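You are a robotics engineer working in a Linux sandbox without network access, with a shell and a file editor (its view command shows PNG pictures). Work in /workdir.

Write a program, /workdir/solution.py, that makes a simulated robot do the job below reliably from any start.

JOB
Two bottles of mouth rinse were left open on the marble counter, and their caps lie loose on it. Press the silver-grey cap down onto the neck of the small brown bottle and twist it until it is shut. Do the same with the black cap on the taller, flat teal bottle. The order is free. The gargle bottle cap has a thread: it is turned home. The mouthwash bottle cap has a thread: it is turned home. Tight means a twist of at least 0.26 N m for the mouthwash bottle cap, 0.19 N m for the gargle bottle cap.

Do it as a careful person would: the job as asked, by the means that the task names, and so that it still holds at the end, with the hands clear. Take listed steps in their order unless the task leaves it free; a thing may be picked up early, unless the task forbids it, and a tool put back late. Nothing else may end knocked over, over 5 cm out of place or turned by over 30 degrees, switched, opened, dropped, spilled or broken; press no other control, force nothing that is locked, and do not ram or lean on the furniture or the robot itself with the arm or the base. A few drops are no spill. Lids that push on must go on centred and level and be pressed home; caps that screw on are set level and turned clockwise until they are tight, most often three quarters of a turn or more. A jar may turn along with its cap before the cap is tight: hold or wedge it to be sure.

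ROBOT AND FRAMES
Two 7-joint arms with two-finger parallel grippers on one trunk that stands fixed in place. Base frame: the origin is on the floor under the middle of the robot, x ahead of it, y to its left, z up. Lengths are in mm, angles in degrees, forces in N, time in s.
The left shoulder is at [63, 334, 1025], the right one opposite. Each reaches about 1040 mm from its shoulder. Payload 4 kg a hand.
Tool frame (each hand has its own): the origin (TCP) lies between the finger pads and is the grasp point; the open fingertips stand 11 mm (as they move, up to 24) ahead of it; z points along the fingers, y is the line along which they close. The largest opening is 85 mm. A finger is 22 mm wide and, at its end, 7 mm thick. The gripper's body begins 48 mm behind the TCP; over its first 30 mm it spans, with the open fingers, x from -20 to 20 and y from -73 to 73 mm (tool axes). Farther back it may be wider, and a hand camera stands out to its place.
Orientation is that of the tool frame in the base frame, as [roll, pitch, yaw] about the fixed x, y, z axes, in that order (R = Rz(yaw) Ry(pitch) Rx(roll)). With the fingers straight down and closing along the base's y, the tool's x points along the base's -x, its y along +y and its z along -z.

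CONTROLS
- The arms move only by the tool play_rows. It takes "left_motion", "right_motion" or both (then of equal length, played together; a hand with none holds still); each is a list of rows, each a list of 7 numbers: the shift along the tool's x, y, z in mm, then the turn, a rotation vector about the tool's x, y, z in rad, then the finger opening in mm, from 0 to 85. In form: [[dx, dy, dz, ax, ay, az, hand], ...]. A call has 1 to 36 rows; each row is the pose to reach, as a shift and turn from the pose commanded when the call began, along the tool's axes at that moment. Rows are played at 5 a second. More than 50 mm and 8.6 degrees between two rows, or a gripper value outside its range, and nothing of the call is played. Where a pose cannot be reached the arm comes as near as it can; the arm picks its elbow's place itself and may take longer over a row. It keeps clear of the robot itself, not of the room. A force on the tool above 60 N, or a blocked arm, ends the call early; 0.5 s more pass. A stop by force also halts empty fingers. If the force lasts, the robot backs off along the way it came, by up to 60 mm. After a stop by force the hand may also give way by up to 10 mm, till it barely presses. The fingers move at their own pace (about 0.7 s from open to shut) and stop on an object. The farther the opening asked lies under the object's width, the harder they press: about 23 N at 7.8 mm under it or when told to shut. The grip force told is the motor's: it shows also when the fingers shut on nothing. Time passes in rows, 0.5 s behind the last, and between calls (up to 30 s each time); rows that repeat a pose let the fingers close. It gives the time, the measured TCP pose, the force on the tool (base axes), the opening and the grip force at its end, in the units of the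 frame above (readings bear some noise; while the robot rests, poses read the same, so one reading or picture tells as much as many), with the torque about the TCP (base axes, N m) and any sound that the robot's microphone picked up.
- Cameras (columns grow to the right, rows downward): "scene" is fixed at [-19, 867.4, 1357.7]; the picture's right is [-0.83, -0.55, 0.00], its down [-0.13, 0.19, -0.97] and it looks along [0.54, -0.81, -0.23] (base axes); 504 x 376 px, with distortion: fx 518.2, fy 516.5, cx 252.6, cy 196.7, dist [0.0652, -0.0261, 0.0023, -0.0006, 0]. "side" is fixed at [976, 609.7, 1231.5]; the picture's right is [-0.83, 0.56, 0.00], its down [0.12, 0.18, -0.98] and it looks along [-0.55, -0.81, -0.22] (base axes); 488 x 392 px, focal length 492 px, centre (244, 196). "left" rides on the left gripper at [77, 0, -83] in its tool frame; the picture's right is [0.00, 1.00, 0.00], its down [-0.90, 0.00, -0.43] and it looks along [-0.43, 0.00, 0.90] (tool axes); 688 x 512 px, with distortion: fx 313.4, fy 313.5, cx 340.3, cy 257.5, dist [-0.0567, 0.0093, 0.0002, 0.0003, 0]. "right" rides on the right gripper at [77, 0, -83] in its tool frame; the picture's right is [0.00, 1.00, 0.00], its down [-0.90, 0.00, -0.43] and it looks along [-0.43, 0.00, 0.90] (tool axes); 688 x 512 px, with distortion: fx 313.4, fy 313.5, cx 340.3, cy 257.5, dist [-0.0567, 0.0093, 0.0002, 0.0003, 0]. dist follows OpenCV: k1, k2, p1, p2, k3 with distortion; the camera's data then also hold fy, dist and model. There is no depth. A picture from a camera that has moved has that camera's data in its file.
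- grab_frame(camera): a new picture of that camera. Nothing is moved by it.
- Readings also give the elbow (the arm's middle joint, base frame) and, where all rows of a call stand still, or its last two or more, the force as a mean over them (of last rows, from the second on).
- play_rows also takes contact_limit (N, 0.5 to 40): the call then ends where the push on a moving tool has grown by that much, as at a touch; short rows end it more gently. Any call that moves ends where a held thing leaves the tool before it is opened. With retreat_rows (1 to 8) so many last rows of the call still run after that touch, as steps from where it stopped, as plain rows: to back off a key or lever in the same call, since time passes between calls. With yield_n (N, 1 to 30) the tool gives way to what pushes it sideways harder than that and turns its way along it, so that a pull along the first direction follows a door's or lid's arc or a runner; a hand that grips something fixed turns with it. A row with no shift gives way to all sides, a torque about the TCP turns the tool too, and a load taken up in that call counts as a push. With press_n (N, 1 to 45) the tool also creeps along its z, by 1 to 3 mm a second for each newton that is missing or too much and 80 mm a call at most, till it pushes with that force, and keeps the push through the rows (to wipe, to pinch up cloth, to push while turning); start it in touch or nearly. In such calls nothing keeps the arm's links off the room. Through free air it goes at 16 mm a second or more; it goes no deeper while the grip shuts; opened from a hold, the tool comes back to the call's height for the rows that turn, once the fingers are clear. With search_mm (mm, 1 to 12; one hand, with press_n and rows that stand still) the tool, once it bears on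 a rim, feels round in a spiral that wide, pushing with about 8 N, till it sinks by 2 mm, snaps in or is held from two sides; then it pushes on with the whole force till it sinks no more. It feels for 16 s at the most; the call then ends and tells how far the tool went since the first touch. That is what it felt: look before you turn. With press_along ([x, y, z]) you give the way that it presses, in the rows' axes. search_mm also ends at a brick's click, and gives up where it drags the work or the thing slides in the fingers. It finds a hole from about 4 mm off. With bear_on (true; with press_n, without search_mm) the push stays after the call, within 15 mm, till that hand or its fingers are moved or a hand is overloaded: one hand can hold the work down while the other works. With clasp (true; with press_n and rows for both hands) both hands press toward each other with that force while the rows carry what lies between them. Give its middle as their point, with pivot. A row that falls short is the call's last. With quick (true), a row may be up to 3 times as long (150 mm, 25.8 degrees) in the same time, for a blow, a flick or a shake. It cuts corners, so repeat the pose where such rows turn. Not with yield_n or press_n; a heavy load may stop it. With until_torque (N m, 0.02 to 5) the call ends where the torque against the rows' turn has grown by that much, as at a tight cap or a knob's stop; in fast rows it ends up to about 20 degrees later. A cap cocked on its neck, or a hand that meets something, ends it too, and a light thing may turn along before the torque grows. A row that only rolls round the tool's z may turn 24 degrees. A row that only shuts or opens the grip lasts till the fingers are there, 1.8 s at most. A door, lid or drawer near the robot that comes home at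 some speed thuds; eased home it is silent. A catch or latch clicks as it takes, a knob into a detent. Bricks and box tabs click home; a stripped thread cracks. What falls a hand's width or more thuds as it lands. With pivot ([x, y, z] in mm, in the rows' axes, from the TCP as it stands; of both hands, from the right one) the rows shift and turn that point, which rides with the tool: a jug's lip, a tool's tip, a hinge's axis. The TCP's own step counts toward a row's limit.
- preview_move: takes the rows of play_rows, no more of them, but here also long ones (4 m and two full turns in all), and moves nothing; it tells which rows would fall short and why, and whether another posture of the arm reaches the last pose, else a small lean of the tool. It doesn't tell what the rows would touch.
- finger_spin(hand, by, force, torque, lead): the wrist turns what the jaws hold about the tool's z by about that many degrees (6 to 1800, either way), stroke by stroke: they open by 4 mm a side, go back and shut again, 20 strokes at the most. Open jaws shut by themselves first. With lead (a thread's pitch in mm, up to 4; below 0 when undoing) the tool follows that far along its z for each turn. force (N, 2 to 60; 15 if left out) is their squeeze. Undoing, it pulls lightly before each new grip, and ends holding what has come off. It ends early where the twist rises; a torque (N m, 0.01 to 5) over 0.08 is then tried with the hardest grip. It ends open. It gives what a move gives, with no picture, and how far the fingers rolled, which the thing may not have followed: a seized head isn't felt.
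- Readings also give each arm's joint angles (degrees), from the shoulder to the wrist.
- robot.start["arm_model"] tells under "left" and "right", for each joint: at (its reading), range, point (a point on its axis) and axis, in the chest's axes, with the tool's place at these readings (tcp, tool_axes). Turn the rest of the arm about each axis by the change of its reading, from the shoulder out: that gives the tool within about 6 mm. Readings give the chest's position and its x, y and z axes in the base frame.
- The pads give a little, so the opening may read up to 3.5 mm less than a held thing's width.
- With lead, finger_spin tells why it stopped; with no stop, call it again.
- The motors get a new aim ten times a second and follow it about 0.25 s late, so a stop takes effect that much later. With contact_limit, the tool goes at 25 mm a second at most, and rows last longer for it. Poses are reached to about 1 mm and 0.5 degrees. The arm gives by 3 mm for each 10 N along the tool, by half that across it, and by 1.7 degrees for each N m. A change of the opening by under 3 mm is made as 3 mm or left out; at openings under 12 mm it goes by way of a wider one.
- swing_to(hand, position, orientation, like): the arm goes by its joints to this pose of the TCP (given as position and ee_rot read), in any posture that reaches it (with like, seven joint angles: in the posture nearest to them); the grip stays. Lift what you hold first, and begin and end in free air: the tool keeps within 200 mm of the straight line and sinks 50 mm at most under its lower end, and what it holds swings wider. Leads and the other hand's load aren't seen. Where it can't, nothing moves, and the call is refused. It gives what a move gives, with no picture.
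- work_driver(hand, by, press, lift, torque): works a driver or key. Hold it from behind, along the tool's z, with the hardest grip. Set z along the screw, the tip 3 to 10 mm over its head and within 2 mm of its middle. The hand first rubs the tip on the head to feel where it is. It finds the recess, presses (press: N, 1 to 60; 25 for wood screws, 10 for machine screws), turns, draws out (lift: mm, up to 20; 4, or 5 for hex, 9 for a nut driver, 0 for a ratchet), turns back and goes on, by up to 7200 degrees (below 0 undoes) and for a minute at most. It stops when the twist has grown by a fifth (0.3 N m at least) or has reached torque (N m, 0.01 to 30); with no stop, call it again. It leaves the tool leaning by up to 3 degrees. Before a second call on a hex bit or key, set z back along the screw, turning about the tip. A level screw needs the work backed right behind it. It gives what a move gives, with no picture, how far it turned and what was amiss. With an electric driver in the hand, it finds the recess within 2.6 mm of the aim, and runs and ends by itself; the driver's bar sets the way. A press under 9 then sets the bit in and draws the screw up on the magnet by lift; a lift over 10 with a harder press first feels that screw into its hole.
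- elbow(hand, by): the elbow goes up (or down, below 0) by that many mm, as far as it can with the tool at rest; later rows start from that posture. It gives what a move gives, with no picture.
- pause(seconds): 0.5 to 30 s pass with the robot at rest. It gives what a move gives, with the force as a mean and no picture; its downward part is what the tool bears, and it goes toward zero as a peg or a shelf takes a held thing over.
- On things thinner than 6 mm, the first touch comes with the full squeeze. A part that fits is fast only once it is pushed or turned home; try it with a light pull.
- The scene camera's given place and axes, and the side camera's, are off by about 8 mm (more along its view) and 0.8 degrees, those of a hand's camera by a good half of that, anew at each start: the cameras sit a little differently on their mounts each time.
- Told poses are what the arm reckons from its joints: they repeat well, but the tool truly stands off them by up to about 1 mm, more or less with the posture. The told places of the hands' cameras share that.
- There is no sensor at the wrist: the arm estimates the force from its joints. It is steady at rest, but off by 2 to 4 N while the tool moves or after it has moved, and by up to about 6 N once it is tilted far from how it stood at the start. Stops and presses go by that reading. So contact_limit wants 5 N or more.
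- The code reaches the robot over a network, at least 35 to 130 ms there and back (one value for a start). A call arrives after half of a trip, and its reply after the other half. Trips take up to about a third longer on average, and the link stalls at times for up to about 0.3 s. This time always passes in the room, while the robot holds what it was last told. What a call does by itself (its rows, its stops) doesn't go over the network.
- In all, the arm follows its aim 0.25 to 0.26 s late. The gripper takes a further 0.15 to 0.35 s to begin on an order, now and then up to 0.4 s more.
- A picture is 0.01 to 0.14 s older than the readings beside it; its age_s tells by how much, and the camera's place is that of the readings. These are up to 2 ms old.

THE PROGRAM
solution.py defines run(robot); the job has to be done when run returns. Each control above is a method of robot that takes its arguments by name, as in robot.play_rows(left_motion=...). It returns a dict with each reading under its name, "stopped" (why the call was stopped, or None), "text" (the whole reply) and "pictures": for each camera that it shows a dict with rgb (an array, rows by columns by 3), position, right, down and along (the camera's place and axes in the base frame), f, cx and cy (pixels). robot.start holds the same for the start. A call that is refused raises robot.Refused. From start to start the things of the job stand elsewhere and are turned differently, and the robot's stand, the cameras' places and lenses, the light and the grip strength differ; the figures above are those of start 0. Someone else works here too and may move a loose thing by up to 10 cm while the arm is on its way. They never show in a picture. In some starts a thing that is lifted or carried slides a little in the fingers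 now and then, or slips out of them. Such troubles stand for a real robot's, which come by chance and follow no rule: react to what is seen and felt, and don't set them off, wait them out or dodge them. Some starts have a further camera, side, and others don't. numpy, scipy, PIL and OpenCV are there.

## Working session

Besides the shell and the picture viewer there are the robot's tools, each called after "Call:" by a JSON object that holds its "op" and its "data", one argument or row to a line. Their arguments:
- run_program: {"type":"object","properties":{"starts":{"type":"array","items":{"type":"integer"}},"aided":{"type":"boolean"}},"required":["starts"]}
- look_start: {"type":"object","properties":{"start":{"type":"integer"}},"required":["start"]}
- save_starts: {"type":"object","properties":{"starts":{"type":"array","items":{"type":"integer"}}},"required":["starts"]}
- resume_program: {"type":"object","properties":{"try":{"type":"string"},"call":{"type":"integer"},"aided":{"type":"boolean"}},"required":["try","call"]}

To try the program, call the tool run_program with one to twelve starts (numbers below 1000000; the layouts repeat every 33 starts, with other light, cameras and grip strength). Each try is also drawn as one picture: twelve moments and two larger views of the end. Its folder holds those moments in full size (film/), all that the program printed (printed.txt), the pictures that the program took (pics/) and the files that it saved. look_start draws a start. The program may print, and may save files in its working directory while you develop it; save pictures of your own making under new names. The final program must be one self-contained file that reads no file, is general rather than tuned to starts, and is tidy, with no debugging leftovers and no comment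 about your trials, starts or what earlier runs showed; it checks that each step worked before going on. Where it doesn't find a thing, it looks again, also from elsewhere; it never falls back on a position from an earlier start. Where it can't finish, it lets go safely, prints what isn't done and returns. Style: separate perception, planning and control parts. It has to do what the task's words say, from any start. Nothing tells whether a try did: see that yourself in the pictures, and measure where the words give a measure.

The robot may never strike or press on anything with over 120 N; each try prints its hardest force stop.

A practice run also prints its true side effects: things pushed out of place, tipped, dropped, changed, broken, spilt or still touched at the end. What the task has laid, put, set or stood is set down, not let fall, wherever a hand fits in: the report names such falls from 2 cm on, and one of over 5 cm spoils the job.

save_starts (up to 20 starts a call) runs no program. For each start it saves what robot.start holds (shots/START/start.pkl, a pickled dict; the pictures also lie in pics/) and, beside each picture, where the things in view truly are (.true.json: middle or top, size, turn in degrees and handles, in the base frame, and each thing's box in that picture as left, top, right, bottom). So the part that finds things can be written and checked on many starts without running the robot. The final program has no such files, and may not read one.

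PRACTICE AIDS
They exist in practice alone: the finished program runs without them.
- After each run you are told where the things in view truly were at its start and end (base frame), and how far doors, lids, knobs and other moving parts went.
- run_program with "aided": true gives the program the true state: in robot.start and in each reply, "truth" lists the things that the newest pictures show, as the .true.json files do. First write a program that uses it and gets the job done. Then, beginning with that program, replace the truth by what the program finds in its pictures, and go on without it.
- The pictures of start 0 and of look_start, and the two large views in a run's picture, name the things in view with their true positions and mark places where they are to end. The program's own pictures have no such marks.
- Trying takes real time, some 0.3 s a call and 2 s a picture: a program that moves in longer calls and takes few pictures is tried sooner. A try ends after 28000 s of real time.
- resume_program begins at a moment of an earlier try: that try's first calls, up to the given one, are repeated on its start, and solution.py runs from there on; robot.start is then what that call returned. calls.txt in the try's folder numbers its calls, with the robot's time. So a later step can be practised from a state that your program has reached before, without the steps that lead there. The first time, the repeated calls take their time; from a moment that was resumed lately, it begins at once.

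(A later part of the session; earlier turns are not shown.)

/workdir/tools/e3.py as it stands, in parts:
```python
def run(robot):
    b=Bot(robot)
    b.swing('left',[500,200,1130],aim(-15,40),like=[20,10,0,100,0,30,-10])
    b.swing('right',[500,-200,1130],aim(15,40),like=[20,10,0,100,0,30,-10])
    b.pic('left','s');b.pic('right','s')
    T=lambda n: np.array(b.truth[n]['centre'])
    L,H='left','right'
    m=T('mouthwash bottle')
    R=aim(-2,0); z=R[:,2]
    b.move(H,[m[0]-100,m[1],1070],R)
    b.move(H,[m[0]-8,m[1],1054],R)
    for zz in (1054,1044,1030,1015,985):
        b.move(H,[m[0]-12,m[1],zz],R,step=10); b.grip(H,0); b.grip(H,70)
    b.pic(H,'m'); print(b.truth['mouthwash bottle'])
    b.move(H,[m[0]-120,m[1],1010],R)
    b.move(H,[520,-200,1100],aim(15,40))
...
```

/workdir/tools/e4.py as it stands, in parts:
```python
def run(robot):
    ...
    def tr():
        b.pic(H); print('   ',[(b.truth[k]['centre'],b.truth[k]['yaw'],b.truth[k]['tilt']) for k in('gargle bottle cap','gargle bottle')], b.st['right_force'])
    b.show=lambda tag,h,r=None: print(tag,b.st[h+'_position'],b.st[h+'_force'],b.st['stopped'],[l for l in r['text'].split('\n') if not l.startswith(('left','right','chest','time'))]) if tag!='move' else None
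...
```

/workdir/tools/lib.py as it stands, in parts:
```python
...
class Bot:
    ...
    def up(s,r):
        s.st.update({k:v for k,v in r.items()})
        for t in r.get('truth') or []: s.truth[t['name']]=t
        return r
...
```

```bash
mkdir -p /workdir/src && cd /workdir && cat > src/10_models.py <<'E'
"""Screws the loose caps onto the gargle bottle and the mouthwash bottle.

One hand takes a bottle by its body, stands it near the front of the counter, where a hand
that points down can reach it, and holds it there. The other hand fetches the cap, centres it
over the neck as the holding hand's camera sees it, presses it on and turns it tight. The
bottle then goes back to its place.

Parts: models, perception, planning, control, and the job itself. Units: mm, degrees, N, N m.
"""
import itertools
from dataclasses import dataclass, field, replace
from functools import lru_cache

import cv2
import numpy as np
from scipy import ndimage, optimize
from scipy.spatial.transform import Rotation

# ======================================================================================
# Models: the robot, the things of the job, and what is known of the counter
# ======================================================================================

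LEFT, RIGHT = "left", "right"
HANDS = (LEFT, RIGHT)
OTHER = {LEFT: RIGHT, RIGHT: LEFT}
SIDE = {LEFT: 1.0, RIGHT: -1.0}
SHOULDER = {hand: np.array([63.0, 334.0 * SIDE[hand], 1025.0]) for hand in HANDS}
UPPER_ARM, FOREARM, WRIST_TO_TCP = 421.0, 314.0, 310.0
WIDE_OPEN = 85.0
UP = np.array([0.0, 0.0, 1.0])


class Trouble(Exception):
    """A step did not work out; the text says what was seen or felt."""


def wrap(angle, period=360.0):
    return (angle + period / 2) % period - period / 2


def unit(vectors):
    return vectors / np.maximum(np.linalg.norm(vectors, axis=-1, keepdims=True), 1e-9)


def level(heading):
    """The horizontal unit vector with this heading."""
    angle = np.radians(heading)
    return np.stack([np.cos(angle), np.sin(angle), np.zeros_like(angle)], axis=-1)


def bearing(vectors):
    return np.degrees(np.arctan2(vectors[..., 1], vectors[..., 0]))


def make_pose(point, heading, pitch):
    """A tool pose: the TCP, then where the fingers point. The camera is on the upper side."""
    return np.array([*point, heading, pitch], dtype=float)


def shifted(pose, shift):
    return pose + np.array([*shift, 0.0, 0.0])


def tool_axes(poses):
    """The tool's x, y and z axes as the columns of a matrix, for one pose or many."""
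    ahead, pitch = level(poses[..., 3]), np.radians(poses[..., 4:5])
    z = ahead * np.cos(pitch) - UP * np.sin(pitch)
    x = ahead * np.sin(pitch) + UP * np.cos(pitch)
    return np.stack([x, np.cross(z, x), z], axis=-1)


@lru_cache(maxsize=None)
def hand_boxes(opening):
    """Boxes around the parts of a hand in its tool frame, as (box, low or high corner, xyz)."""
    half = opening / 2
    tip = 11 + 12.5 * np.sqrt(1 - (opening / WIDE_OPEN) ** 2)
    finger = [((-11, half, -27), (11, half + 8, tip)),
              ((-14, half, -38), (14, half + 18, -20)),
              ((-20, half - 6, -50), (20, 73, -34))]
    mirrored = [((a[0], -b[1], a[2]), (b[0], -a[1], b[2])) for a, b in finger]
    body = [((-20, -73, -95), (20, 73, -48)),
            ((-36, -38, -150), (36, 38, -95)),
            ((-57, -18, -122), (-20, 18, -85)),
            ((36, -25, -125), (97, 25, -84)),
            ((0, -45, -165), (80, 45, -141)),
            ((-44, -44, -355), (44, 44, -150))]
    return np.array(finger + mirrored + body, dtype=float)


@lru_cache(maxsize=None)
def hand_points(opening):
    """Points on the faces of the hand's boxes."""
    points = []
    for low, high in hand_boxes(opening):
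        spacing = max(14.0, min(high - low) / 3)
        ticks = [np.linspace(a, b, int(np.ceil((b - a) / spacing)) + 1) for a, b in zip(low, high)]
        grid = np.stack(np.meshgrid(*ticks), axis=-1).reshape(-1, 3)
        points.append(grid[((grid == low) | (grid == high)).any(axis=1)])
    return np.vstack(points)


@dataclass(frozen=True)
class Shape:
    """An upright thing, by its sections: (height, half length, half width) from the foot up."""
    name: str
    sections: tuple

    @property
    def height(self):
        return self.sections[-1][0]

    @property
    def width(self):
        return 2 * self.sections[0][2]

    @property
    def is_flat(self):
        return self.sections[0][1] > self.sections[0][2]

    def halves(self, heights):
        levels, lengths, widths = np.transpose(self.sections)
        return np.interp(heights, levels, lengths), np.interp(heights, levels, widths)


GARGLE = Shape("gargle bottle", (
    (0, 27, 27), (82, 27, 27), (108, 16.5, 16.5), (108.1, 13, 13), (124, 13, 13)))
MOUTHWASH = Shape("mouthwash bottle", (
    (0, 40, 21), (157, 40, 21), (190, 16.5, 16.5), (190.1, 13, 13), (206.5, 13, 13)))
GREY_CAP = Shape("gargle bottle cap", ((0, 17, 17), (20, 17, 17)))
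BLACK_CAP = Shape("mouthwash bottle cap", ((0, 17, 17), (20, 17, 17)))
CAPS = (GREY_CAP, BLACK_CAP)
CAP_RADIUS, CAP_HEIGHT = 17.0, 20.0


@dataclass(frozen=True)
class Job:
    bottle: Shape
    cap: Shape
    hold_height: float
    tight: float

    @property
    def shoulder(self):
        """Height of the neck's foot, where the cap's rim ends up."""
        return self.bottle.sections[-3][0]


JOBS = (Job(GARGLE, GREY_CAP, hold_height=55.0, tight=0.19),
        Job(MOUTHWASH, BLACK_CAP, hold_height=132.0, tight=0.26))


@dataclass(frozen=True, eq=False)
class Thing:
    """A shape that stands somewhere: the middle of its foot, and the heading of its length."""
    shape: Shape
    foot: np.ndarray
    yaw: float = 0.0

    def envelope(self, heights):
        """Half length and half width, with room for a cap on the neck."""
        return np.maximum(self.shape.halves(heights), CAP_RADIUS)

    @property
    def top(self):
        return self.shape.height + (0.0 if self.shape in CAPS else 4.0)

    def distance(self, points):
        local = points - self.foot
        along, across = local @ level(self.yaw), local @ level(self.yaw + 90.0)
        length, width = self.envelope(local[..., 2])
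        beside = np.hypot(np.maximum(np.abs(along) - (length - width), 0), across) - width
        above = local[..., 2] - self.top
        return np.where(above > 0, np.hypot(np.maximum(beside, 0), above), beside)

    def points(self):
        """Points on the envelope."""
        heights = np.linspace(0, self.top, int(self.top / 20) + 1)[:, None, None]
        length, width = self.envelope(heights)
        turns = np.arange(15.0, 360.0, 30.0)
        ends = np.sign(np.cos(np.radians(turns)))[:, None] * level(self.yaw)
        around = level(turns + self.yaw) * width + ends * (length - width)
        return (self.foot + around + heights * UP).reshape(-1, 3)


class Clutter:
    """Whatever else stands on the counter, as heights over a grid."""
    CELL = 6.0
    LAYERS = 56

    def __init__(self, corner, heights):
        self.corner, self.heights = np.asarray(corner, dtype=float), heights
        free = (np.arange(self.LAYERS) + 0.5) * self.CELL > heights[..., None]
        free[-1] = False
        self.field = (ndimage.distance_transform_edt(free) - 0.5) * self.CELL

    def distance(self, points):
        cells = np.floor((points - self.corner) / self.CELL).astype(int)
        inside = np.clip(cells, 0, np.array(self.field.shape) - 1)
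        beyond = np.linalg.norm(cells - inside, axis=-1) * self.CELL
        return np.hypot(np.maximum(self.field[tuple(np.moveaxis(inside, -1, 0))], 0), beyond)


@dataclass(frozen=True, eq=False)
class World:
    """The counter's top and front edge, the clutter, and the things of the job by their shape."""
    top: float
    edge: float
    clutter: Clutter
    things: dict = field(default_factory=dict)

    def with_thing(self, thing):
        return replace(self, things={**self.things, thing.shape: thing})

    def without(self, shape):
        return replace(self, things={s: t for s, t in self.things.items() if s != shape})

E
cat > src/30_planning.py <<'E'

# ======================================================================================
# Planning: which hand takes what from where, and along which paths
# ======================================================================================

MARGINS = (14.0, 5.0)      # room kept around the hand: the first that can be had
ROOMY = 35.0               # more room than this is no better
CARRY_LIFT = 8.0
HOLD_PITCH = 10.0          # steeper, and the holder's camera is in the capping hand's way
CAP_OPENING = 62.0
CAP_GRIP_HEIGHT, CAP_GRIP_LEAD = 12.0, 14.0
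CAP_BELOW_TCP = CAP_GRIP_HEIGHT + CAP_GRIP_LEAD
HOVER_GAP = 7.0
TWISTS = (0.0, -8.0, 8.0, -15.0, 15.0, -21.0, 21.0)    # the jaws square a flat bottle up


def rest_pose(hand):
    return make_pose((500.0, 320.0 * SIDE[hand], 1180.0), 0.0, 50.0)


def start_pose(hand, pitch):
    """Where a reach begins: a level hand needs its wrist bent the other way than at rest."""
    if pitch > 45.0:
        return rest_pose(hand)
    return make_pose((620.0, 270.0 * SIDE[hand], 1170.0), -15.0 * SIDE[hand], HOLD_PITCH)


def arm_span(hand, poses):
    """From the shoulder to the wrist."""
    return poses[..., :3] - WRIST_TO_TCP * tool_axes(poses)[..., 2] - SHOULDER[hand]


def in_reach(hand, poses):
    """Whether the arm has these poses within its length and its wrist's range, elbow up."""
    span = arm_span(hand, poses)
    length, outward = np.linalg.norm(span, axis=-1, keepdims=True), unit(span)
    cosine = np.clip((length ** 2 + FOREARM ** 2 - UPPER_ARM ** 2) / (2 * length * FOREARM), -1, 1)
    forearm = outward * cosine - unit(UP - outward * outward[..., 2:]) * np.sqrt(1 - cosine ** 2)
    bend = np.degrees(np.arccos(np.clip((forearm * tool_axes(poses)[..., 2]).sum(-1), -1, 1)))
    twist = np.abs(poses[..., 3] - bearing(span))
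    return (length[..., 0] > 270) & (length[..., 0] < 724) & (bend < 113) & (twist < 160)


def sample(path, step=15.0):
    """Poses along a path, so that no part of the hand moves much more than a step between two."""
    poses = [path[0][None]]
    for a, b in zip(path, path[1:]):
        travel = np.linalg.norm((b - a)[:3]) + 3.0 * np.linalg.norm((b - a)[3:])
        poses.append(np.linspace(a, b, int(travel / step) + 2)[1:])
    return np.vstack(poses)


def path_length(path):
    return sum(np.linalg.norm((b - a) * (1, 1, 1, 2, 2)) for a, b in zip(path, path[1:]))


class Space:
    """The room that one hand has. It may come close to the thing `near`; `load` is what it
    carries, as points in the tool frame; `partner` is the other hand's pose and opening."""

    def __init__(self, world, hand, opening, near=None, load=None, partner=None):
        self.world, self.hand, self.near, self.partner = world, hand, near, partner
        self.own = len(hand_points(opening))
        self.points = hand_points(opening) if load is None else np.vstack([hand_points(opening), load])

    def room(self, poses):
        """The least gap around the hand for each pose; below zero where the pose won't do."""
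        gaps = np.full(len(poses), -1.0)
        reached = np.flatnonzero(in_reach(self.hand, poses))
        for part in np.array_split(reached, len(reached) // 100 + 1) if len(reached) else ():
            gaps[part] = self._gaps(poses[part])
        return gaps

    def along(self, path):
        poses = sample(path)
        if not in_reach(self.hand, poses).all():
            return -1.0
        coarse = self._gaps(poses[::4]).min()
        return coarse if coarse < min(MARGINS) else self._gaps(poses).min()

    def _gaps(self, poses):
        points = self.points @ np.swapaxes(tool_axes(poses), 1, 2) + poses[:, None, :3]
        own = points[:, :self.own]
        gaps = np.minimum(self.world.clutter.distance(points).min(axis=1), ROOMY)
        fouled = ((own[..., 0] > self.world.edge - 10) & (own[..., 2] < self.world.top + 2.5)).any(axis=1)
        for shape, thing in self.world.things.items():
            if shape == self.near:
                fouled |= thing.distance(own).min(axis=1) < 2.5
            else:
                gaps = np.minimum(gaps, thing.distance(points).min(axis=1))
        if self.partner is not None:
            pose, opening = self.partner
            local = (points - pose[:3]) @ tool_axes(pose)
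            for low, high in hand_boxes(opening):
                outside = np.maximum(np.maximum(low - local, local - high), 0)
                gaps = np.minimum(gaps, np.sqrt((outside ** 2).sum(-1).min(axis=1)) + 6.0)
        return np.where(fouled, -1.0, gaps)


@dataclass(frozen=True, eq=False)
class Grasp:
    """A way to take a thing: the path runs from the start pose over `above` and the stand-off
    to the grip. `twist` is the turn that the closing jaws give to a flat bottle."""
    hand: str
    thing: Thing
    opening: float
    path: tuple
    twist: float = 0.0
    cost: float = 0.0

    @property
    def grip(self):
        return self.path[-1]

    @property
    def load(self):
        held = replace(self.thing, yaw=self.thing.yaw + self.twist)
        return (held.points() - self.grip[:3]) @ tool_axes(self.grip)

    def pose_at(self, foot, heading):
        """The hand's pose with the held thing standing on `foot`."""
        offset = Rotation.from_euler("z", heading - self.grip[3], degrees=True).apply(
            self.grip[:3] - self.thing.foot)
        return make_pose(foot + offset, heading, self.grip[4])

    def thing_at(self, pose):
        """The held thing, with the hand at this pose."""
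        turn = pose[3] - self.grip[3]
        offset = Rotation.from_euler("z", turn, degrees=True).apply(self.thing.foot - self.grip[:3])
        return Thing(self.thing.shape, pose[:3] + offset, self.thing.yaw + self.twist + turn)

    def carrying(self, world, partner=None):
        shape = self.thing.shape
        return Space(world.without(shape), self.hand, shape.width, load=self.load, partner=partner)


def grip_pose(thing, heading, pitch, height, lead):
    """The pose that has the thing's axis, at this height, `lead` ahead of the TCP."""
    pose = make_pose(thing.foot + height * UP, heading, pitch)
    return shifted(pose, -lead * tool_axes(pose)[:, 2])


def way_in(space, grip, margin):
    """A free path from the start pose to a grip pose, with its room, or None."""
    start = start_pose(space.hand, grip[4])
    back = -tool_axes(grip)[:, 2]
    homeward = level(bearing(SHOULDER[space.hand] - grip[:3]))
    offs = [45 * back] if space.near in CAPS else [85 * back + 10 * UP, 55 * back + 60 * UP,
                                                   10 * back + 115 * UP]
    for off in offs:
        stand_off = shifted(grip, off)
        room = space.along([stand_off, grip])
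        if room < margin:
            continue
        for pull, height in itertools.product((0, 60, 120, 180), (290, 220, 150)):
            rise = max(space.world.top + height - stand_off[2], 0)
            above = shifted(stand_off, pull * homeward + rise * UP)
            if space.along([start, above, stand_off]) >= min(room, margin + 8):
                return (start, above, stand_off, grip), room
    return None


def grasps(world, hand, shape, ways, margin, partner=None, facing=None):
    """Grasps of a thing, best first. `ways` lists (pitch, grip height, lead); `facing` is the
    heading liked best, by default the one straight out from the shoulder."""
    thing = world.things[shape]
    outward = bearing(thing.foot - SHOULDER[hand])
    if shape.is_flat:
        headings = [(wrap(thing.yaw + end + twist), twist) for end in (0, 180) for twist in TWISTS]
    else:
        headings = [(outward + turn, 0.0) for turn in range(-120, 121, 10)]
    opening = CAP_OPENING if shape in CAPS else WIDE_OPEN
    space = Space(world, hand, opening, near=shape, partner=partner)
    options = [(grip_pose(thing, heading, *way), twist, 6.0 * rank)
               for rank, way in enumerate(ways) for heading, twist in headings]
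    rooms = space.room(np.array([pose for pose, _, _ in options]))
    liked = outward if facing is None else facing
    costs = [0.15 * abs(pose[3] - liked) + 0.6 * abs(twist) + extra - room
             for (pose, twist, extra), room in zip(options, rooms)]
    for index in np.argsort(costs):
        found = way_in(space, options[index][0], margin) if rooms[index] >= margin else None
        if found:
            path, room = found
            yield Grasp(hand, thing, opening, path, options[index][1],
                        costs[index] + rooms[index] - room)


def carry_path(world, grasp, start, end, margin, detours=True):
    """A low path over the counter for a held thing, between two poses that have it standing."""
    space = grasp.carrying(world)
    for lift in (CARRY_LIFT, CAP_HEIGHT + margin + 2):
        a, b = shifted(start, lift * UP), shifted(end, lift * UP)
        if space.along([a, b]) >= margin:
            return [a, b]
        if not detours:
            return None
        vias = np.array([make_pose(a[:3] + reach * level(turn), heading, a[4])
                         for reach in (40, 80, 130, 190) for turn in np.arange(0.0, 360.0, 22.5)
                         for heading in {a[3], (a[3] + b[3]) / 2, b[3]}])
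        vias = vias[[grasp.thing_at(via).foot[0] > world.edge + 30 for via in vias]]
        vias = vias[space.room(vias) >= margin]
        for via in sorted(vias, key=lambda via: path_length([a, via, b]))[:40]:
            if space.along([a, via]) >= margin and space.along([via, b]) >= margin:
                return [a, via, b]
    return None


def hover_pose(bottle, heading):
    """Where the capping hand has the cap just over the neck."""
    return make_pose(bottle.foot + (bottle.shape.height + HOVER_GAP + CAP_BELOW_TCP) * UP, heading, 90.0)


def plan_fetch(world, job, holder, hold, margin):
    """The capping hand's grasp of the cap and its path to the held bottle's neck, or None.
    It arrives with its fingers to the left and right of the cap as the holder's camera sees it."""
    capper, partner = OTHER[holder], (hold, job.bottle.width)
    bottle = world.things[job.bottle]
    hover = hover_pose(bottle, hold[3])
    ways = [(90.0, CAP_GRIP_HEIGHT, CAP_GRIP_LEAD)]
    for grasp in itertools.islice(grasps(world, capper, job.cap, ways, margin, partner, hold[3]), 4):
        space = grasp.carrying(world, partner)
        lifted = shifted(grasp.grip, 12 * UP)
        vias = [make_pose(hover[:3] + reach * level(hold[3] + turn), heading, 90.0)
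                for reach in (75, 110) for turn in np.arange(0.0, 360.0, 30.0)
                for heading in (hover[3], lifted[3])]
        vias = [via for via in vias if via[0] > world.edge + 15]
        closing_in = Space(world.without(job.cap), capper, job.cap.width, job.bottle, partner=partner)
        for via in sorted(vias, key=lambda via: path_length([lifted, via, hover])):
            if space.along([lifted, via]) >= margin and closing_in.along([via, hover]) >= margin:
                return grasp, [lifted, via, hover]
    return None


def stations(world, job, grasp, margin):
    """Poses in which this grasp holds the bottle where the other hand can cap it, with costs."""
    capper = OTHER[grasp.hand]
    rest = world.without(job.bottle).without(job.cap)
    turning = Space(rest, capper, CAP_OPENING)
    found = []
    for inset, y in itertools.product((36, 46, 58, 75, 100), np.arange(-260.0, 261.0, 20.0)):
        bottle = Thing(job.bottle, np.array([world.edge + inset, y, world.top]))
        hover = hover_pose(bottle, 0.0)
        if not in_reach(capper, hover):
            continue
        sweep = np.array([shifted(hover_pose(bottle, turn), -25 * UP) for turn in range(-150, 151, 30)])
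        room = turning._gaps(sweep).min()
        if room < margin:
            continue
        strain = max(np.linalg.norm(arm_span(capper, hover)) - 695, 0)
        for heading in -SIDE[grasp.hand] * np.arange(-10.0, 91.0, 10.0):
            pose = grasp.pose_at(bottle.foot, heading)
            if grasp.thing_at(pose).points()[:, 0].min() > world.edge + 5:
                found.append((pose, 0.1 * path_length([grasp.grip, pose]) + 0.6 * max(70 - inset, 0)
                              + 0.5 * strain - 0.5 * room))
    if not found:
        return []
    rooms = grasp.carrying(world).room(np.array([pose for pose, _ in found]))
    ranked = [(pose, cost - room) for (pose, cost), room in zip(found, rooms) if room >= margin]
    return [pose for pose, _ in sorted(ranked, key=lambda station: station[1])]


@dataclass(frozen=True, eq=False)
class Move:
    """Take a thing with `grasp` and carry it along `path`; the hand ends at `end`."""
    grasp: Grasp
    path: list
    end: np.ndarray


def spread(poses, count, apart=25.0):
    """The first poses of a list that aren't much like an earlier one."""
    chosen = []
    for pose in poses:
        if all(path_length([pose, other]) >= apart for other in chosen):
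            chosen.append(pose)
    return chosen[:count]


def plan_hold(world, job, holder, margin):
    """How this hand brings the bottle to a station. If the world has the cap in it, the other
    hand must be able to fetch that, too."""
    if job.cap in world.things:
        pick = grip_pose(world.things[job.cap], 0.0, 90.0, CAP_GRIP_HEIGHT, CAP_GRIP_LEAD)
        if not in_reach(OTHER[holder], shifted(pick, 45 * UP)):
            return None
    ways = [(HOLD_PITCH, job.hold_height, 8.0 if job.bottle.is_flat else 5.0)]
    for grasp in itertools.islice(grasps(world, holder, job.bottle, ways, margin), 3):
        options = spread(stations(world, job, grasp, margin), 24)
        for detours, count in ((False, 10), (True, 24)):
            tries = 0
            for hold in options[:count]:
                there = world.with_thing(grasp.thing_at(hold))
                if job.cap in world.things and not plan_fetch(there, job, holder, hold, margin):
                    continue
                path = carry_path(world, grasp, grasp.grip, hold, margin, detours)
                if path:
                    return Move(grasp, path, hold)
                tries += detours
                if tries > 3:
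                    break
    return None

E
cat > tools/tw.py <<'E'
# truth world for offline planner tests (appended after the sources)
CLUT=[((200,225),30,30,62),((150+10,-415),68,68,206),((283,-265),266,40,50),((415,185),155,200,130),((446,-55),118,170,230),((432,435),169,156,150),((150,-575),72,72,90),((410,-520),170,170,240)]
def truth_clutter(edge,dy,top=850.):
    corner=np.array([edge-150,-720.,top]); H=np.zeros((100,240))
    X,Y=np.meshgrid(corner[0]+6*(np.arange(100)+.5),corner[1]+6*(np.arange(240)+.5),indexing='ij')
    for (x,y),sx,sy,h in CLUT:
        if sx==30: x=210
        m=(abs(X-edge-x)<=sx/2+3)&(abs(Y-dy-y)<=sy/2+3)
        if sx==sy: m=np.hypot(X-edge-x,Y-dy-y)<=sx/2+4
        H[m]=np.maximum(H[m],h)
    return Clutter(corner,H)
E
python3 - <<'E'
import json,glob,pickle
L={}
for s in range(20):
    T={}
    for f in glob.glob(f'/workdir/shots/{s}/pics/*.true.json'):
        d=json.load(open(f))
        for t in (d if isinstance(d,list) else d.get('things',[])): T[t['name']]=t
    ref={'developer bottle':(160,-415),'heated roller case':(415,185),'facial steamer':(446,-55),'wax warmer':(432,435),'heated roller':(210,225)}
    for k,v in ref.items():
        if k in T: e=T[k]['centre'][0]-v[0]; dy=T[k]['centre'][1]-v[1]; break
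    L[s]=dict(edge=e,dy=dy,g=T['gargle bottle']['centre'][:2],m=T['mouthwash bottle']['centre'][:2],yaw=T['mouthwash bottle']['yaw'])
    print(s,L[s])
json.dump(L,open('/workdir/tools/layouts.json','w'))
E
```

```text
Traceback (most recent call last):
  File "<stdin>", line 11, in <module>
NameError: name 'e' is not defined
```

```bash
cd /workdir && python3 - <<'E'
import json,glob,pickle
L={}
for s in range(20):
    T={}
    for f in glob.glob(f'/workdir/shots/{s}/pics/*.true.json'):
        d=json.load(open(f))
        for t in (d if isinstance(d,list) else d.get('things',[])): T[t['name']]=t
    if s==0: print({k:v['centre'] for k,v in T.items()})
    ref={'developer bottle':(160,-415),'heated roller case':(415,185),'facial steamer':(446,-55),'wax warmer':(432,435),'heated roller':(210,225),'hair straightener':(283,-265),'mouthwash bottle cap':(110,-170),'gargle bottle cap':(120,170),'cold cream jar':(472,-183),'roller case lid':(428,185),'developer bottle pump':(155,-415),'straightener arm':(276,-265),'face towel':(172,403)}
    e=dy=None
    for k,v in ref.items():
        if k in T: e=T[k]['centre'][0]-v[0]; dy=T[k]['centre'][1]-v[1]; break
    L[s]=dict(edge=e,dy=dy,g=T['gargle bottle']['centre'][:2],m=T['mouthwash bottle']['centre'][:2],yaw=T['mouthwash bottle']['yaw'])
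    print(s,L[s], list(T) if e is None else '')
json.dump(L,open('/workdir/tools/layouts.json','w'))
E
```

```text
{'gargle bottle': [781.0, 68.0, 904.0], 'mouthwash bottle': [781.0, -56.0, 945.0]}
0 {'edge': None, 'dy': None, 'g': [781.0, 68.0], 'm': [781.0, -56.0], 'yaw': -97.0} ['gargle bottle', 'mouthwash bottle']
1 {'edge': 540.0, 'dy': 0.0, 'g': [741.0, 80.0], 'm': [729.0, -41.0], 'yaw': -2.0} 
2 {'edge': 490.0, 'dy': 0.0, 'g': [722.0, 122.0], 'm': [679.0, -38.0], 'yaw': -47.0} 
3 {'edge': 540.0, 'dy': 0.0, 'g': [787.0, 106.0], 'm': [773.0, -53.0], 'yaw': 105.0} 
4 {'edge': 540.0, 'dy': 0.0, 'g': [763.0, 73.0], 'm': [762.0, -49.0], 'yaw': 124.0} 
5 {'edge': None, 'dy': None, 'g': [766.0, 103.0], 'm': [816.0, -85.0], 'yaw': 151.0} ['gargle bottle', 'mouthwash bottle']
6 {'edge': 540.0, 'dy': -50.0, 'g': [788.0, 15.0], 'm': [756.0, -115.0], 'yaw': 89.0} 
7 {'edge': 540.0, 'dy': -50.0, 'g': [767.0, 64.0], 'm': [753.0, -89.0], 'yaw': 167.0} 
8 {'edge': 540.0, 'dy': 0.0, 'g': [745.0, 66.0], 'm': [744.0, -113.0], 'yaw': -106.0} 
9 {'edge': 540.0, 'dy': 0.0, 'g': [782.0, 71.0], 'm': [748.0, -107.0], 'yaw': 131.0} 
10 {'edge': 540.0, 'dy': 0.0, 'g': [767.0, 98.0], 'm': [716.0, -35.0], 'yaw': -62.0} 
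11 {'edge': 490.0, 'dy': 0.0, 'g': [700.0, 90.0], 'm': [713.0, -43.0], 'yaw': 156.0} 
12 {'edge': 540.0, 'dy': 0.0, 'g': [764.0, 67.0], 'm': [742.0, -108.0], 'yaw': 176.0} 
13 {'edge': None, 'dy': None, 'g': [785.0, 107.0], 'm': [802.0, -58.0], 'yaw': 47.0} ['gargle bottle', 'mouthwash bottle']
14 {'edge': None, 'dy': None, 'g': [815.0, 71.0], 'm': [786.0, -118.0], 'yaw': 67.0} ['gargle bottle', 'mouthwash bottle']
15 {'edge': 540.0, 'dy': -50.0, 'g': [724.0, 61.0], 'm': [767.0, -118.0], 'yaw': -65.0} 
16 {'edge': 540.0, 'dy': -50.0, 'g': [749.0, 12.0], 'm': [760.0, -146.0], 'yaw': -86.0} 
17 {'edge': 590.0, 'dy': -50.0, 'g': [810.0, 64.0], 'm': [769.0, -140.0], 'yaw': 142.0} 
18 {'edge': 540.0, 'dy': 0.0, 'g': [766.0, 66.0], 'm': [762.0, -38.0], 'yaw': 120.0} 
19 {'edge': None, 'dy': None, 'g': [799.0, 125.0], 'm': [814.0, -49.0], 'yaw': -174.0} ['gargle bottle', 'mouthwash bottle']
```

```bash
cd /workdir && python3 - <<'E'
import json
L=json.load(open('tools/layouts.json'))
for s,e in ((0,540),(5,590),(13,590),(14,590),(19,590)): L[str(s)].update(edge=e,dy=0)
json.dump(L,open('tools/layouts.json','w'))
E
cat >> tools/tw.py <<'E'
import json,time,sys
np.set_printoptions(precision=0,suppress=True,linewidth=170)
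LAY=json.load(open('/workdir/tools/layouts.json'))
def truth_world(s):
    l=LAY[str(s)]; e,dy=l['edge'],l['dy']
    T=[Thing(GARGLE,np.array([*l['g'],850.])),Thing(MOUTHWASH,np.array([*l['m'],850.]),l['yaw']),Thing(GREY_CAP,np.array([e+120,170+dy,850.])),Thing(BLACK_CAP,np.array([e+110,-170+dy,850.]))]
    return World(850.,e,truth_clutter(e,dy),{t.shape:t for t in T})
E
cat > tools/t1.py <<'E'
for s in range(20):
    w=truth_world(s)
    for job in JOBS:
        t=time.time(); out=[]
        for holder in HANDS:
            for ww,tag in ((w,'cap'),(w.without(job.cap),'nocap')):
                m=plan_hold(ww,job,holder,14.)
                if m: out.append(f"{holder[0]}/{tag} h={m.grasp.grip[3]:.0f} tw={m.grasp.twist:.0f} c={m.grasp.cost:.0f} st={m.end[:2]-(w.edge,0)},{m.end[3]:.0f} n={len(m.path)}"); break
        print(s,w.edge,job.bottle.name[:4],f"{time.time()-t:.1f}s",' | '.join(out),flush=True)
        w=w.without(job.cap)
E
cat src/10_models.py src/30_planning.py tools/tw.py tools/t1.py > /tmp/t.py && python3 /tmp/t.py
```

```text
0 540 garg 3.0s l/nocap h=-20 tw=0 c=-35 st=[ 70. -38.],-20 n=2 | r/cap h=-1 tw=0 c=-25 st=[95. 80.],0 n=2
0 540 mout 0.0s 
1 540.0 garg 2.3s l/nocap h=-21 tw=0 c=-35 st=[53. 22.],-20 n=2 | r/cap h=-9 tw=0 c=-22 st=[95. 81.],-10 n=2
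1 540.0 mout 1.5s l/cap h=-2 tw=0 c=-31 st=[ 67. -80.],-0 n=2 | r/nocap h=-2 tw=0 c=-31 st=[ 67. 119.],10 n=2
2 490.0 garg 2.6s l/nocap h=12 tw=0 c=-25 st=[70. 59.],10 n=2 | r/cap h=15 tw=0 c=-24 st=[95. 79.],10 n=2
2 490.0 mout 2.6s l/cap h=-47 tw=0 c=-33 st=[ 70. -34.],-50 n=2 | r/nocap h=-47 tw=0 c=-24 st=[67. 41.],-10 n=2
3 540.0 garg 3.1s l/nocap h=13 tw=0 c=-30 st=[ 70. -41.],10 n=2 | r/cap h=11 tw=0 c=-29 st=[95. 79.],10 n=2
3 540.0 mout 2.1s l/cap h=-67 tw=8 c=-6 st=[ 74. -52.],-80 n=2
4 540.0 garg 3.0s l/nocap h=-20 tw=0 c=-35 st=[ 70. -38.],-20 n=2 | r/cap h=-10 tw=0 c=-24 st=[95. 81.],-10 n=2
4 540.0 mout 0.0s 
5 590 garg 2.0s l/nocap h=-18 tw=0 c=-35 st=[ 70. -98.],-20 n=2 | r/cap h=62 tw=0 c=-15 st=[73. 96.],60 n=2
5 590 mout 16.2s l/nocap h=-29 tw=0 c=-35 st=[  69. -195.],-40 n=2 | r/nocap h=-29 tw=0 c=-28 st=[ 67. 201.],-10 n=3
6 540.0 garg 1.8s l/nocap h=-24 tw=0 c=-35 st=[ 71. -38.],-30 n=2 | r/cap h=-4 tw=0 c=-16 st=[70. 40.],0 n=2
6 540.0 mout 0.0s 
7 540.0 garg 1.8s l/nocap h=9 tw=0 c=-30 st=[ 70. -21.],10 n=2 | r/cap h=19 tw=0 c=-25 st=[70. 38.],20 n=2
7 540.0 mout 1.5s l/cap h=-13 tw=0 c=-32 st=[  67. -119.],-10 n=2 | r/nocap h=-13 tw=0 c=-30 st=[ 67. 141.],-10 n=2
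8 540.0 garg 2.1s l/nocap h=-21 tw=0 c=-35 st=[ 70. -38.],-20 n=2 | r/cap h=30 tw=0 c=-35 st=[96. 78.],30 n=2
8 540.0 mout 0.9s r/nocap h=59 tw=-15 c=-17 st=[ 72. 133.],70 n=2
9 540.0 garg 3.0s l/nocap h=-20 tw=0 c=-35 st=[ 70. -38.],-20 n=2 | r/cap h=19 tw=0 c=-34 st=[95. 78.],20 n=2
9 540.0 mout 4.2s l/cap h=-41 tw=8 c=-29 st=[ 67. -80.],-0 n=2 | r/nocap h=-49 tw=0 c=-25 st=[ 67. 141.],-10 n=2
10 540.0 garg 2.3s l/nocap h=-9 tw=0 c=-26 st=[41. 21.],-10 n=2 | r/cap h=2 tw=0 c=-16 st=[ 70. 100.],0 n=2
10 540.0 mout 2.0s l/cap h=-47 tw=15 c=-23 st=[ 71. -53.],-60 n=2 | r/nocap h=-47 tw=15 c=-15 st=[ 67. 141.],-10 n=2
11 490.0 garg 2.1s l/nocap h=-11 tw=0 c=-34 st=[70. 41.],-10 n=2 | r/cap h=14 tw=0 c=-24 st=[95. 79.],10 n=2
11 490.0 mout 2.3s l/cap h=-16 tw=8 c=-27 st=[ 68. -37.],-20 n=2 | r/nocap h=-16 tw=8 c=-24 st=[67. 41.],-10 n=2
12 540.0 garg 2.6s l/nocap h=-21 tw=0 c=-35 st=[ 70. -18.],-20 n=2 | r/cap h=30 tw=0 c=-35 st=[96. 78.],30 n=2
12 540.0 mout 1.9s l/cap h=-4 tw=0 c=-31 st=[ 67. -80.],-0 n=2 | r/nocap h=-4 tw=0 c=-32 st=[ 67. 140.],0 n=2
13 590 garg 1.9s l/nocap h=-7 tw=0 c=-34 st=[ 53. -99.],-10 n=2 | r/cap h=41 tw=0 c=-28 st=[71. 97.],40 n=2
13 590 mout 9.7s l/nocap h=26 tw=-21 c=-14 st=[  67. -221.],10 n=2 | r/nocap h=47 tw=0 c=-31 st=[ 71. 193.],60 n=3
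14 590 garg 1.8s l/nocap h=-19 tw=0 c=-35 st=[ 53. -58.],-20 n=2 | r/cap h=28 tw=0 c=-35 st=[71. 98.],30 n=2
14 590 mout 0.4s r/nocap h=59 tw=-8 c=-24 st=[ 72. 193.],70 n=2
15 540.0 garg 2.5s l/nocap h=-12 tw=0 c=-34 st=[ 70. -38.],-20 n=2 | r/cap h=51 tw=0 c=-27 st=[72. 36.],50 n=2
15 540.0 mout 2.0s l/cap h=-44 tw=21 c=-4 st=[  70. -114.],-50 n=2 | r/nocap h=-44 tw=21 c=4 st=[ 67. 141.],-10 n=3
16 540.0 garg 3.2s l/nocap h=-25 tw=0 c=-35 st=[ 71. -38.],-30 n=2 | r/cap h=27 tw=0 c=-35 st=[71. 38.],30 n=2
16 540.0 mout 0.0s 
17 590.0 garg 7.5s l/nocap h=10 tw=0 c=-30 st=[ 53. -61.],10 n=2 | r/cap h=38 tw=0 c=-21 st=[ 70. 199.],10 n=2
17 590.0 mout 1.4s l/cap h=-38 tw=0 c=-34 st=[  41. -114.],-50 n=2 | r/nocap h=-38 tw=0 c=-27 st=[ 67. 201.],-10 n=2
18 540.0 garg 3.1s l/nocap h=-31 tw=0 c=-18 st=[ 72. -36.],-50 n=2 | r/cap h=-10 tw=0 c=-10 st=[95. 81.],-10 n=2
18 540.0 mout 0.0s 
19 590 garg 2.3s l/nocap h=34 tw=0 c=-28 st=[  53. -101.],10 n=2 | r/cap h=52 tw=0 c=-20 st=[72. 96.],50 n=2
19 590 mout 25.4s l/nocap h=6 tw=0 c=-30 st=[  67. -221.],10 n=2 | r/nocap h=6 tw=0 c=-33 st=[ 68. 197.],20 n=3
```

```bash
cd /workdir && python3 - <<'E'
import re
p='src/30_planning.py'; s=open(p).read()
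i=s.index('def plan_fetch'); j=s.index('def stations')
s=s[:i]+'''def can_pick(hand, cap):
    pick = grip_pose(cap, 0.0, 90.0, CAP_GRIP_HEIGHT, CAP_GRIP_LEAD)
    return in_reach(hand, shifted(pick, 45 * UP))


def plan_fetch(world, job, holder, hold, margin):
    """The capping hand's grasp of the cap and its path to the held bottle's neck, or None.
    It arrives with its fingers to the left and right of the cap as the holder's camera sees it."""
    capper, partner = OTHER[holder], (hold, job.bottle.width)
    hover = hover_pose(world.things[job.bottle], hold[3])
    closing_in = Space(world.without(job.cap), capper, job.cap.width, job.bottle, partner=partner)
    for grasp in itertools.islice(grasps(world, capper, job.cap, CAP_WAYS[:1], margin, partner, hold[3]), 2):
        space = grasp.carrying(world, partner)
        lifted = shifted(grasp.grip, 12 * UP)
        vias = np.array([make_pose(hover[:3] + reach * level(turn), heading, 90.0)
                         for reach in (70, 100, 130) for turn in np.arange(0.0, 360.0, 20.0)
                         for heading in (hover[3], lifted[3])])
        vias = vias[vias[:, 0] > world.edge + 15]
        vias = vias[space.room(vias) >= margin]
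        for via in sorted(vias, key=lambda via: path_length([lifted, via, hover]))[:16]:
            if space.along([lifted, via]) >= margin and closing_in.along([via, hover]) >= margin:
                return grasp, [lifted, via, hover]
    return None


'''+s[j:]
i=s.index('def plan_hold')
s=s[:i]+'''def plan_hold(world, job, holder, margin):
    """How this hand brings the bottle to a station. If the world has the cap in it, the other
    hand must be able to fetch that, too."""
    cap = world.things.get(job.cap)
    if cap and not can_pick(OTHER[holder], cap):
        return None
    for grasp in itertools.islice(grasps(world, holder, job.bottle, job.holds, margin), 2):
        options = [hold for hold in stations(world, job, grasp, margin)
                   if not cap or grasp.thing_at(hold).distance(cap.foot) > 55]
        blocked = []
        for hold in spread(options, 12):
            if cap and not plan_fetch(world.with_thing(grasp.thing_at(hold)), job, holder, hold, margin):
                continue
            path = carry_path(world, grasp, grasp.grip, hold, margin, detours=False)
            if path:
                return Move(grasp, path, hold)
            blocked.append(hold)
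        for hold in blocked[:4]:
            path = carry_path(world, grasp, grasp.grip, hold, margin)
            if path:
                return Move(grasp, path, hold)
    return None


def plan_shift(world, shape, places, margin, accept=None, yaw=None):
    """How one hand takes a thing to one of these places (the earlier the better) and leaves it
    there: turned to `yaw` if that is given, and such that `accept` likes the world after it."""
    ways = CAP_WAYS if shape in CAPS else BOTTLE_WAYS[shape]
    options = [grasp for hand in HANDS
               for grasp in itertools.islice(grasps(world, hand, shape, ways, margin), 3)]
    for grasp in sorted(options, key=lambda grasp: grasp.cost):
        if yaw is not None:
            turn = wrap(yaw - grasp.thing.yaw - grasp.twist)
            headings = [grasp.grip[3] + turn + slack for slack in (0, -9, 9, -18, 18)]
        elif shape in CAPS:
            headings = [grasp.grip[3], -30.0 * SIDE[grasp.hand]]
        else:
            headings = [0.0, -30.0 * SIDE[grasp.hand]]
        ends = np.array([grasp.pose_at(place, heading) for place in places for heading in headings])
        ends = ends[Space(world.without(shape), grasp.hand, grasp.opening, load=grasp.load).room(ends) >= margin]
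        for end in spread(list(ends), 6, apart=8.0 if accept is None else 45.0):
            after = world.with_thing(grasp.thing_at(end))
            way_out = way_in(Space(after, grasp.hand, grasp.opening, near=shape), end, margin)
            path = way_out and carry_path(world, grasp, grasp.grip, end, margin)
            if path and (accept is None or accept(after)):
                return Move(grasp, path, end)
    return None


def free_places(world, thing, insets):
    """Places on the counter's front part, those nearest to the thing first."""
    places = [np.array([world.edge + inset, y, world.top])
              for inset in insets for y in np.arange(-330.0, 331.0, 30.0)]
    return sorted(places, key=lambda place: np.linalg.norm(place - thing.foot))


def plan_job(world, job):
    """The next move for a bottle that is still open, and whether it is the one for capping.
    Otherwise it puts the cap or the bottle where capping becomes possible."""
    cap, bare = world.things[job.cap], world.without(job.cap)
    holders = sorted(HANDS, key=lambda hand: np.linalg.norm(cap.foot - SHOULDER[OTHER[hand]]))
    for margin in MARGINS:
        for holder in holders:
            move = plan_hold(world, job, holder, margin)
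            if move:
                return move, True
        for holder in holders:
            hold = plan_hold(bare, job, holder, margin)
            if not hold:
                continue
            swept = sample([*hold.grasp.path[2:], *hold.path])[::2]
            swept = hold.grasp.carrying(bare).placed(swept).reshape(-1, 3)
            places = [place for place in free_places(world, cap, (50, 75, 100, 130))
                      if can_pick(OTHER[holder], replace(cap, foot=place + (12, 0, 0)))
                      and replace(cap, foot=place).distance(swept).min() > 2 * margin
                      and np.linalg.norm((place - hold.end[:3])[:2]) > 115]
            move = places and plan_shift(world, job.cap, places, margin,
                                         lambda after: plan_hold(after, job, holder, margin))
            if move:
                return move, False
        places = free_places(world, world.things[job.bottle], (110, 150))
        move = plan_shift(world, job.bottle, places, margin, lambda after: any(
            plan_hold(after.without(job.cap), job, holder, margin) for holder in holders))
        if move:
            return move, False
    raise Trouble(f"there is no room to take the {job.bottle.name} and its cap")


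def plan_return(world, home):
    """The move that takes a bottle back to where it stood, or right next to that."""
    places = [home.foot] + [home.foot + reach * level(turn)
                            for reach in (14, 28) for turn in np.arange(0.0, 360.0, 45.0)]
    for margin in MARGINS:
        move = plan_shift(world, home.shape, places, margin, yaw=home.yaw)
        if move:
            return move
    raise Trouble(f"there is no room to put the {home.shape.name} back")

'''
s=s.replace('''    def _gaps(self, poses):
        points = self.points @ np.swapaxes(tool_axes(poses), 1, 2) + poses[:, None, :3]
''','''    def placed(self, poses):
        return self.points @ np.swapaxes(tool_axes(poses), 1, 2) + poses[:, None, :3]

    def gaps(self, poses):
        points = self.placed(poses)
''').replace('._gaps(','.gaps(')
s=s.replace("HOLD_PITCH = 10.0          # steeper, and the holder's camera is in the capping hand's way\n","")
s=s.replace("-15.0 * SIDE[hand], HOLD_PITCH)","-15.0 * SIDE[hand], 10.0)")
s=s.replace("HOVER_GAP = 7.0\n",'''HOVER_GAP = 7.0
# Ways to take a thing, as (pitch, height of the grip, how far its axis lies ahead of the TCP).
CAP_WAYS = [(pitch, CAP_GRIP_HEIGHT, CAP_GRIP_LEAD) for pitch in (90.0, 72.0, 55.0)]
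BOTTLE_WAYS = {GARGLE: [(20.0, 60.0, 6.0), (40.0, 66.0, 10.0), (55.0, 68.0, 16.0)],
               MOUTHWASH: [(15.0, 140.0, 10.0), (32.0, 140.0, 16.0), (45.0, 142.0, 20.0)]}
''')
open(p,'w').write(s)
p='src/10_models.py'; s=open(p).read()
s=s.replace('''class Job:
    bottle: Shape
    cap: Shape
    hold_height: float
''','''class Job:
    """`holds` are the ways to hold the bottle for capping, as (pitch, height of the grip, how far
    the axis lies ahead of the TCP): all but level, or the camera is in the capping hand's way."""
    bottle: Shape
    cap: Shape
    holds: tuple
''')
s=s.replace('''JOBS = (Job(GARGLE, GREY_CAP, hold_height=55.0, tight=0.19),
        Job(MOUTHWASH, BLACK_CAP, hold_height=132.0, tight=0.26))''','''JOBS = (Job(GARGLE, GREY_CAP, holds=((10.0, 56.0, 6.0), (4.0, 69.0, 7.0)), tight=0.19),
        Job(MOUTHWASH, BLACK_CAP, holds=((10.0, 133.0, 9.0), (3.0, 146.0, 9.0)), tight=0.26))''')
open(p,'w').write(s)
E
cat > tools/t1.py <<'E'
def desc(m,w): return f"{m.grasp.thing.shape.name[:4]}{'C' if m.grasp.thing.shape in CAPS else ''} {m.grasp.hand[0]} h={m.grasp.grip[3]:.0f} p={m.grasp.grip[4]:.0f} tw={m.grasp.twist:.0f} c={m.grasp.cost:.0f} ->{m.end[:2]-(w.edge,0)},{m.end[3]:.0f} n={len(m.path)} up={m.path[0][2]-m.grasp.grip[2]:.0f}"
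def simulate(w,tag):
    for job in JOBS:
        t=time.time(); out=[]; home=w.things[job.bottle]; moved=False
        try:
            for k in range(4):
                m,fin=plan_job(w,job); out.append(desc(m,w))
                if fin: break
                moved|=m.grasp.thing.shape==job.bottle
                w=w.with_thing(m.grasp.thing_at(m.end))
            else: out.append('LOOP')
            w=w.without(job.cap)
            if moved:
                m=plan_return(w,home); out.append('RET '+desc(m,w)); w=w.with_thing(m.grasp.thing_at(m.end))
        except Trouble as e: out.append('FAIL '+str(e))
        print(tag,w.edge,f"{time.time()-t:.0f}s",' | '.join(out),flush=True)
if __name__=='__main__' and len(sys.argv)>1:
    for s in eval(sys.argv[1]): simulate(truth_world(s),s)
E
cat src/10_models.py src/30_planning.py tools/tw.py tools/t1.py > /tmp/t.py && (OMP_NUM_THREADS=1 python3 /tmp/t.py 'range(10)' > /tmp/a.txt & OMP_NUM_THREADS=1 python3 /tmp/t.py 'range(10,20)' > /tmp/b.txt; wait; cat /tmp/a.txt /tmp/b.txt | grep -v 's garg r [^|]*$')
```

```text
0 540 1s mout r h=83 p=32 tw=0 c=-20 ->[136. -60.],0 n=2 up=8 | mout l h=0 p=10 tw=0 c=-30 ->[ 66. -80.],-0 n=2 up=8 | RET mout r h=0 p=15 tw=0 c=-31 ->[217. -45.],65 n=2 up=8
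1 540.0 1s mout l h=-2 p=10 tw=0 c=-31 ->[ 66. -80.],-0 n=2 up=8
2 490.0 1s mout l h=-47 p=10 tw=0 c=-33 ->[ 69. -33.],-50 n=2 up=8
3 540.0 1s mout l h=-67 p=10 tw=8 c=-7 ->[ 56. -71.],-80 n=2 up=8
4 540.0 1s mout l h=-56 p=32 tw=0 c=-24 ->[136. -60.],0 n=2 up=8 | mout l h=0 p=10 tw=0 c=-30 ->[ 66. -80.],-0 n=2 up=8 | RET mout r h=0 p=15 tw=0 c=-31 ->[200. -43.],-38 n=2 up=8
5 590 6s moutC r h=-16 p=90 tw=0 c=-30 ->[ 75. -60.],-16 n=3 up=8 | mout l h=-29 p=10 tw=0 c=-35 ->[  66. -218.],-10 n=2 up=8
6 540.0 1s mout r h=81 p=32 tw=-8 c=-15 ->[ 136. -120.],0 n=2 up=8 | mout l h=0 p=10 tw=0 c=-30 ->[  66. -122.],10 n=2 up=8 | RET mout r h=0 p=15 tw=0 c=-32 ->[ 193. -104.],71 n=2 up=8
7 540.0 1s mout l h=-13 p=10 tw=0 c=-32 ->[  67. -117.],-20 n=2 up=8
8 540.0 34s moutC l h=-31 p=72 tw=0 c=-24 ->[ 46. -88.],-31 n=2 up=8 | mout r h=53 p=10 tw=-21 c=-17 ->[ 67. 116.],30 n=2 up=8
9 540.0 1s mout l h=-41 p=10 tw=8 c=-29 ->[ 66. -80.],-0 n=2 up=8
10 540.0 1s mout l h=-47 p=10 tw=15 c=-23 ->[ 71. -52.],-60 n=2 up=8
11 490.0 1s mout l h=-16 p=10 tw=8 c=-27 ->[ 67. -37.],-20 n=2 up=8
12 540.0 1s mout l h=-4 p=10 tw=0 c=-31 ->[ 66. -80.],-0 n=2 up=8
13 590 9s moutC r h=-16 p=90 tw=0 c=-30 ->[ 50. -90.],-16 n=2 up=8 | mout l h=26 p=10 tw=-21 c=-14 ->[  66. -222.],10 n=2 up=8
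14 590 499s mout r h=59 p=15 tw=-8 c=-24 ->[ 140. -120.],0 n=2 up=8 | mout r h=0 p=15 tw=0 c=-32 ->[ 140. -120.],0 n=2 up=8 | mout r h=0 p=15 tw=0 c=-32 ->[ 140. -120.],0 n=2 up=8 | mout r h=0 p=15 tw=0 c=-32 ->[ 140. -120.],0 n=2 up=8 | LOOP | RET mout r h=0 p=15 tw=0 c=-32 ->[ 191. -126.],58 n=2 up=8
15 540.0 1s mout l h=-44 p=10 tw=21 c=-4 ->[  69. -113.],-50 n=2 up=8
16 540.0 2s mout l h=-86 p=32 tw=0 c=-15 ->[ 136. -150.],0 n=2 up=8 | mout l h=0 p=10 tw=0 c=-29 ->[  66. -122.],10 n=2 up=8 | RET mout l h=0 p=15 tw=0 c=-29 ->[ 202. -137.],-68 n=2 up=8
17 590.0 1s mout l h=-38 p=10 tw=0 c=-34 ->[  40. -113.],-50 n=2 up=8
18 540.0 2s mout l h=-60 p=45 tw=0 c=-18 ->[136. -30.],0 n=2 up=8 | mout l h=0 p=10 tw=0 c=-30 ->[ 66. -80.],-0 n=2 up=8 | RET mout r h=0 p=15 tw=0 c=-31 ->[195. -51.],-42 n=2 up=8
19 590 10s moutC r h=-16 p=90 tw=0 c=-30 ->[ 50. -90.],-16 n=2 up=8 | mout l h=6 p=10 tw=0 c=-30 ->[  66. -222.],10 n=2 up=8
```

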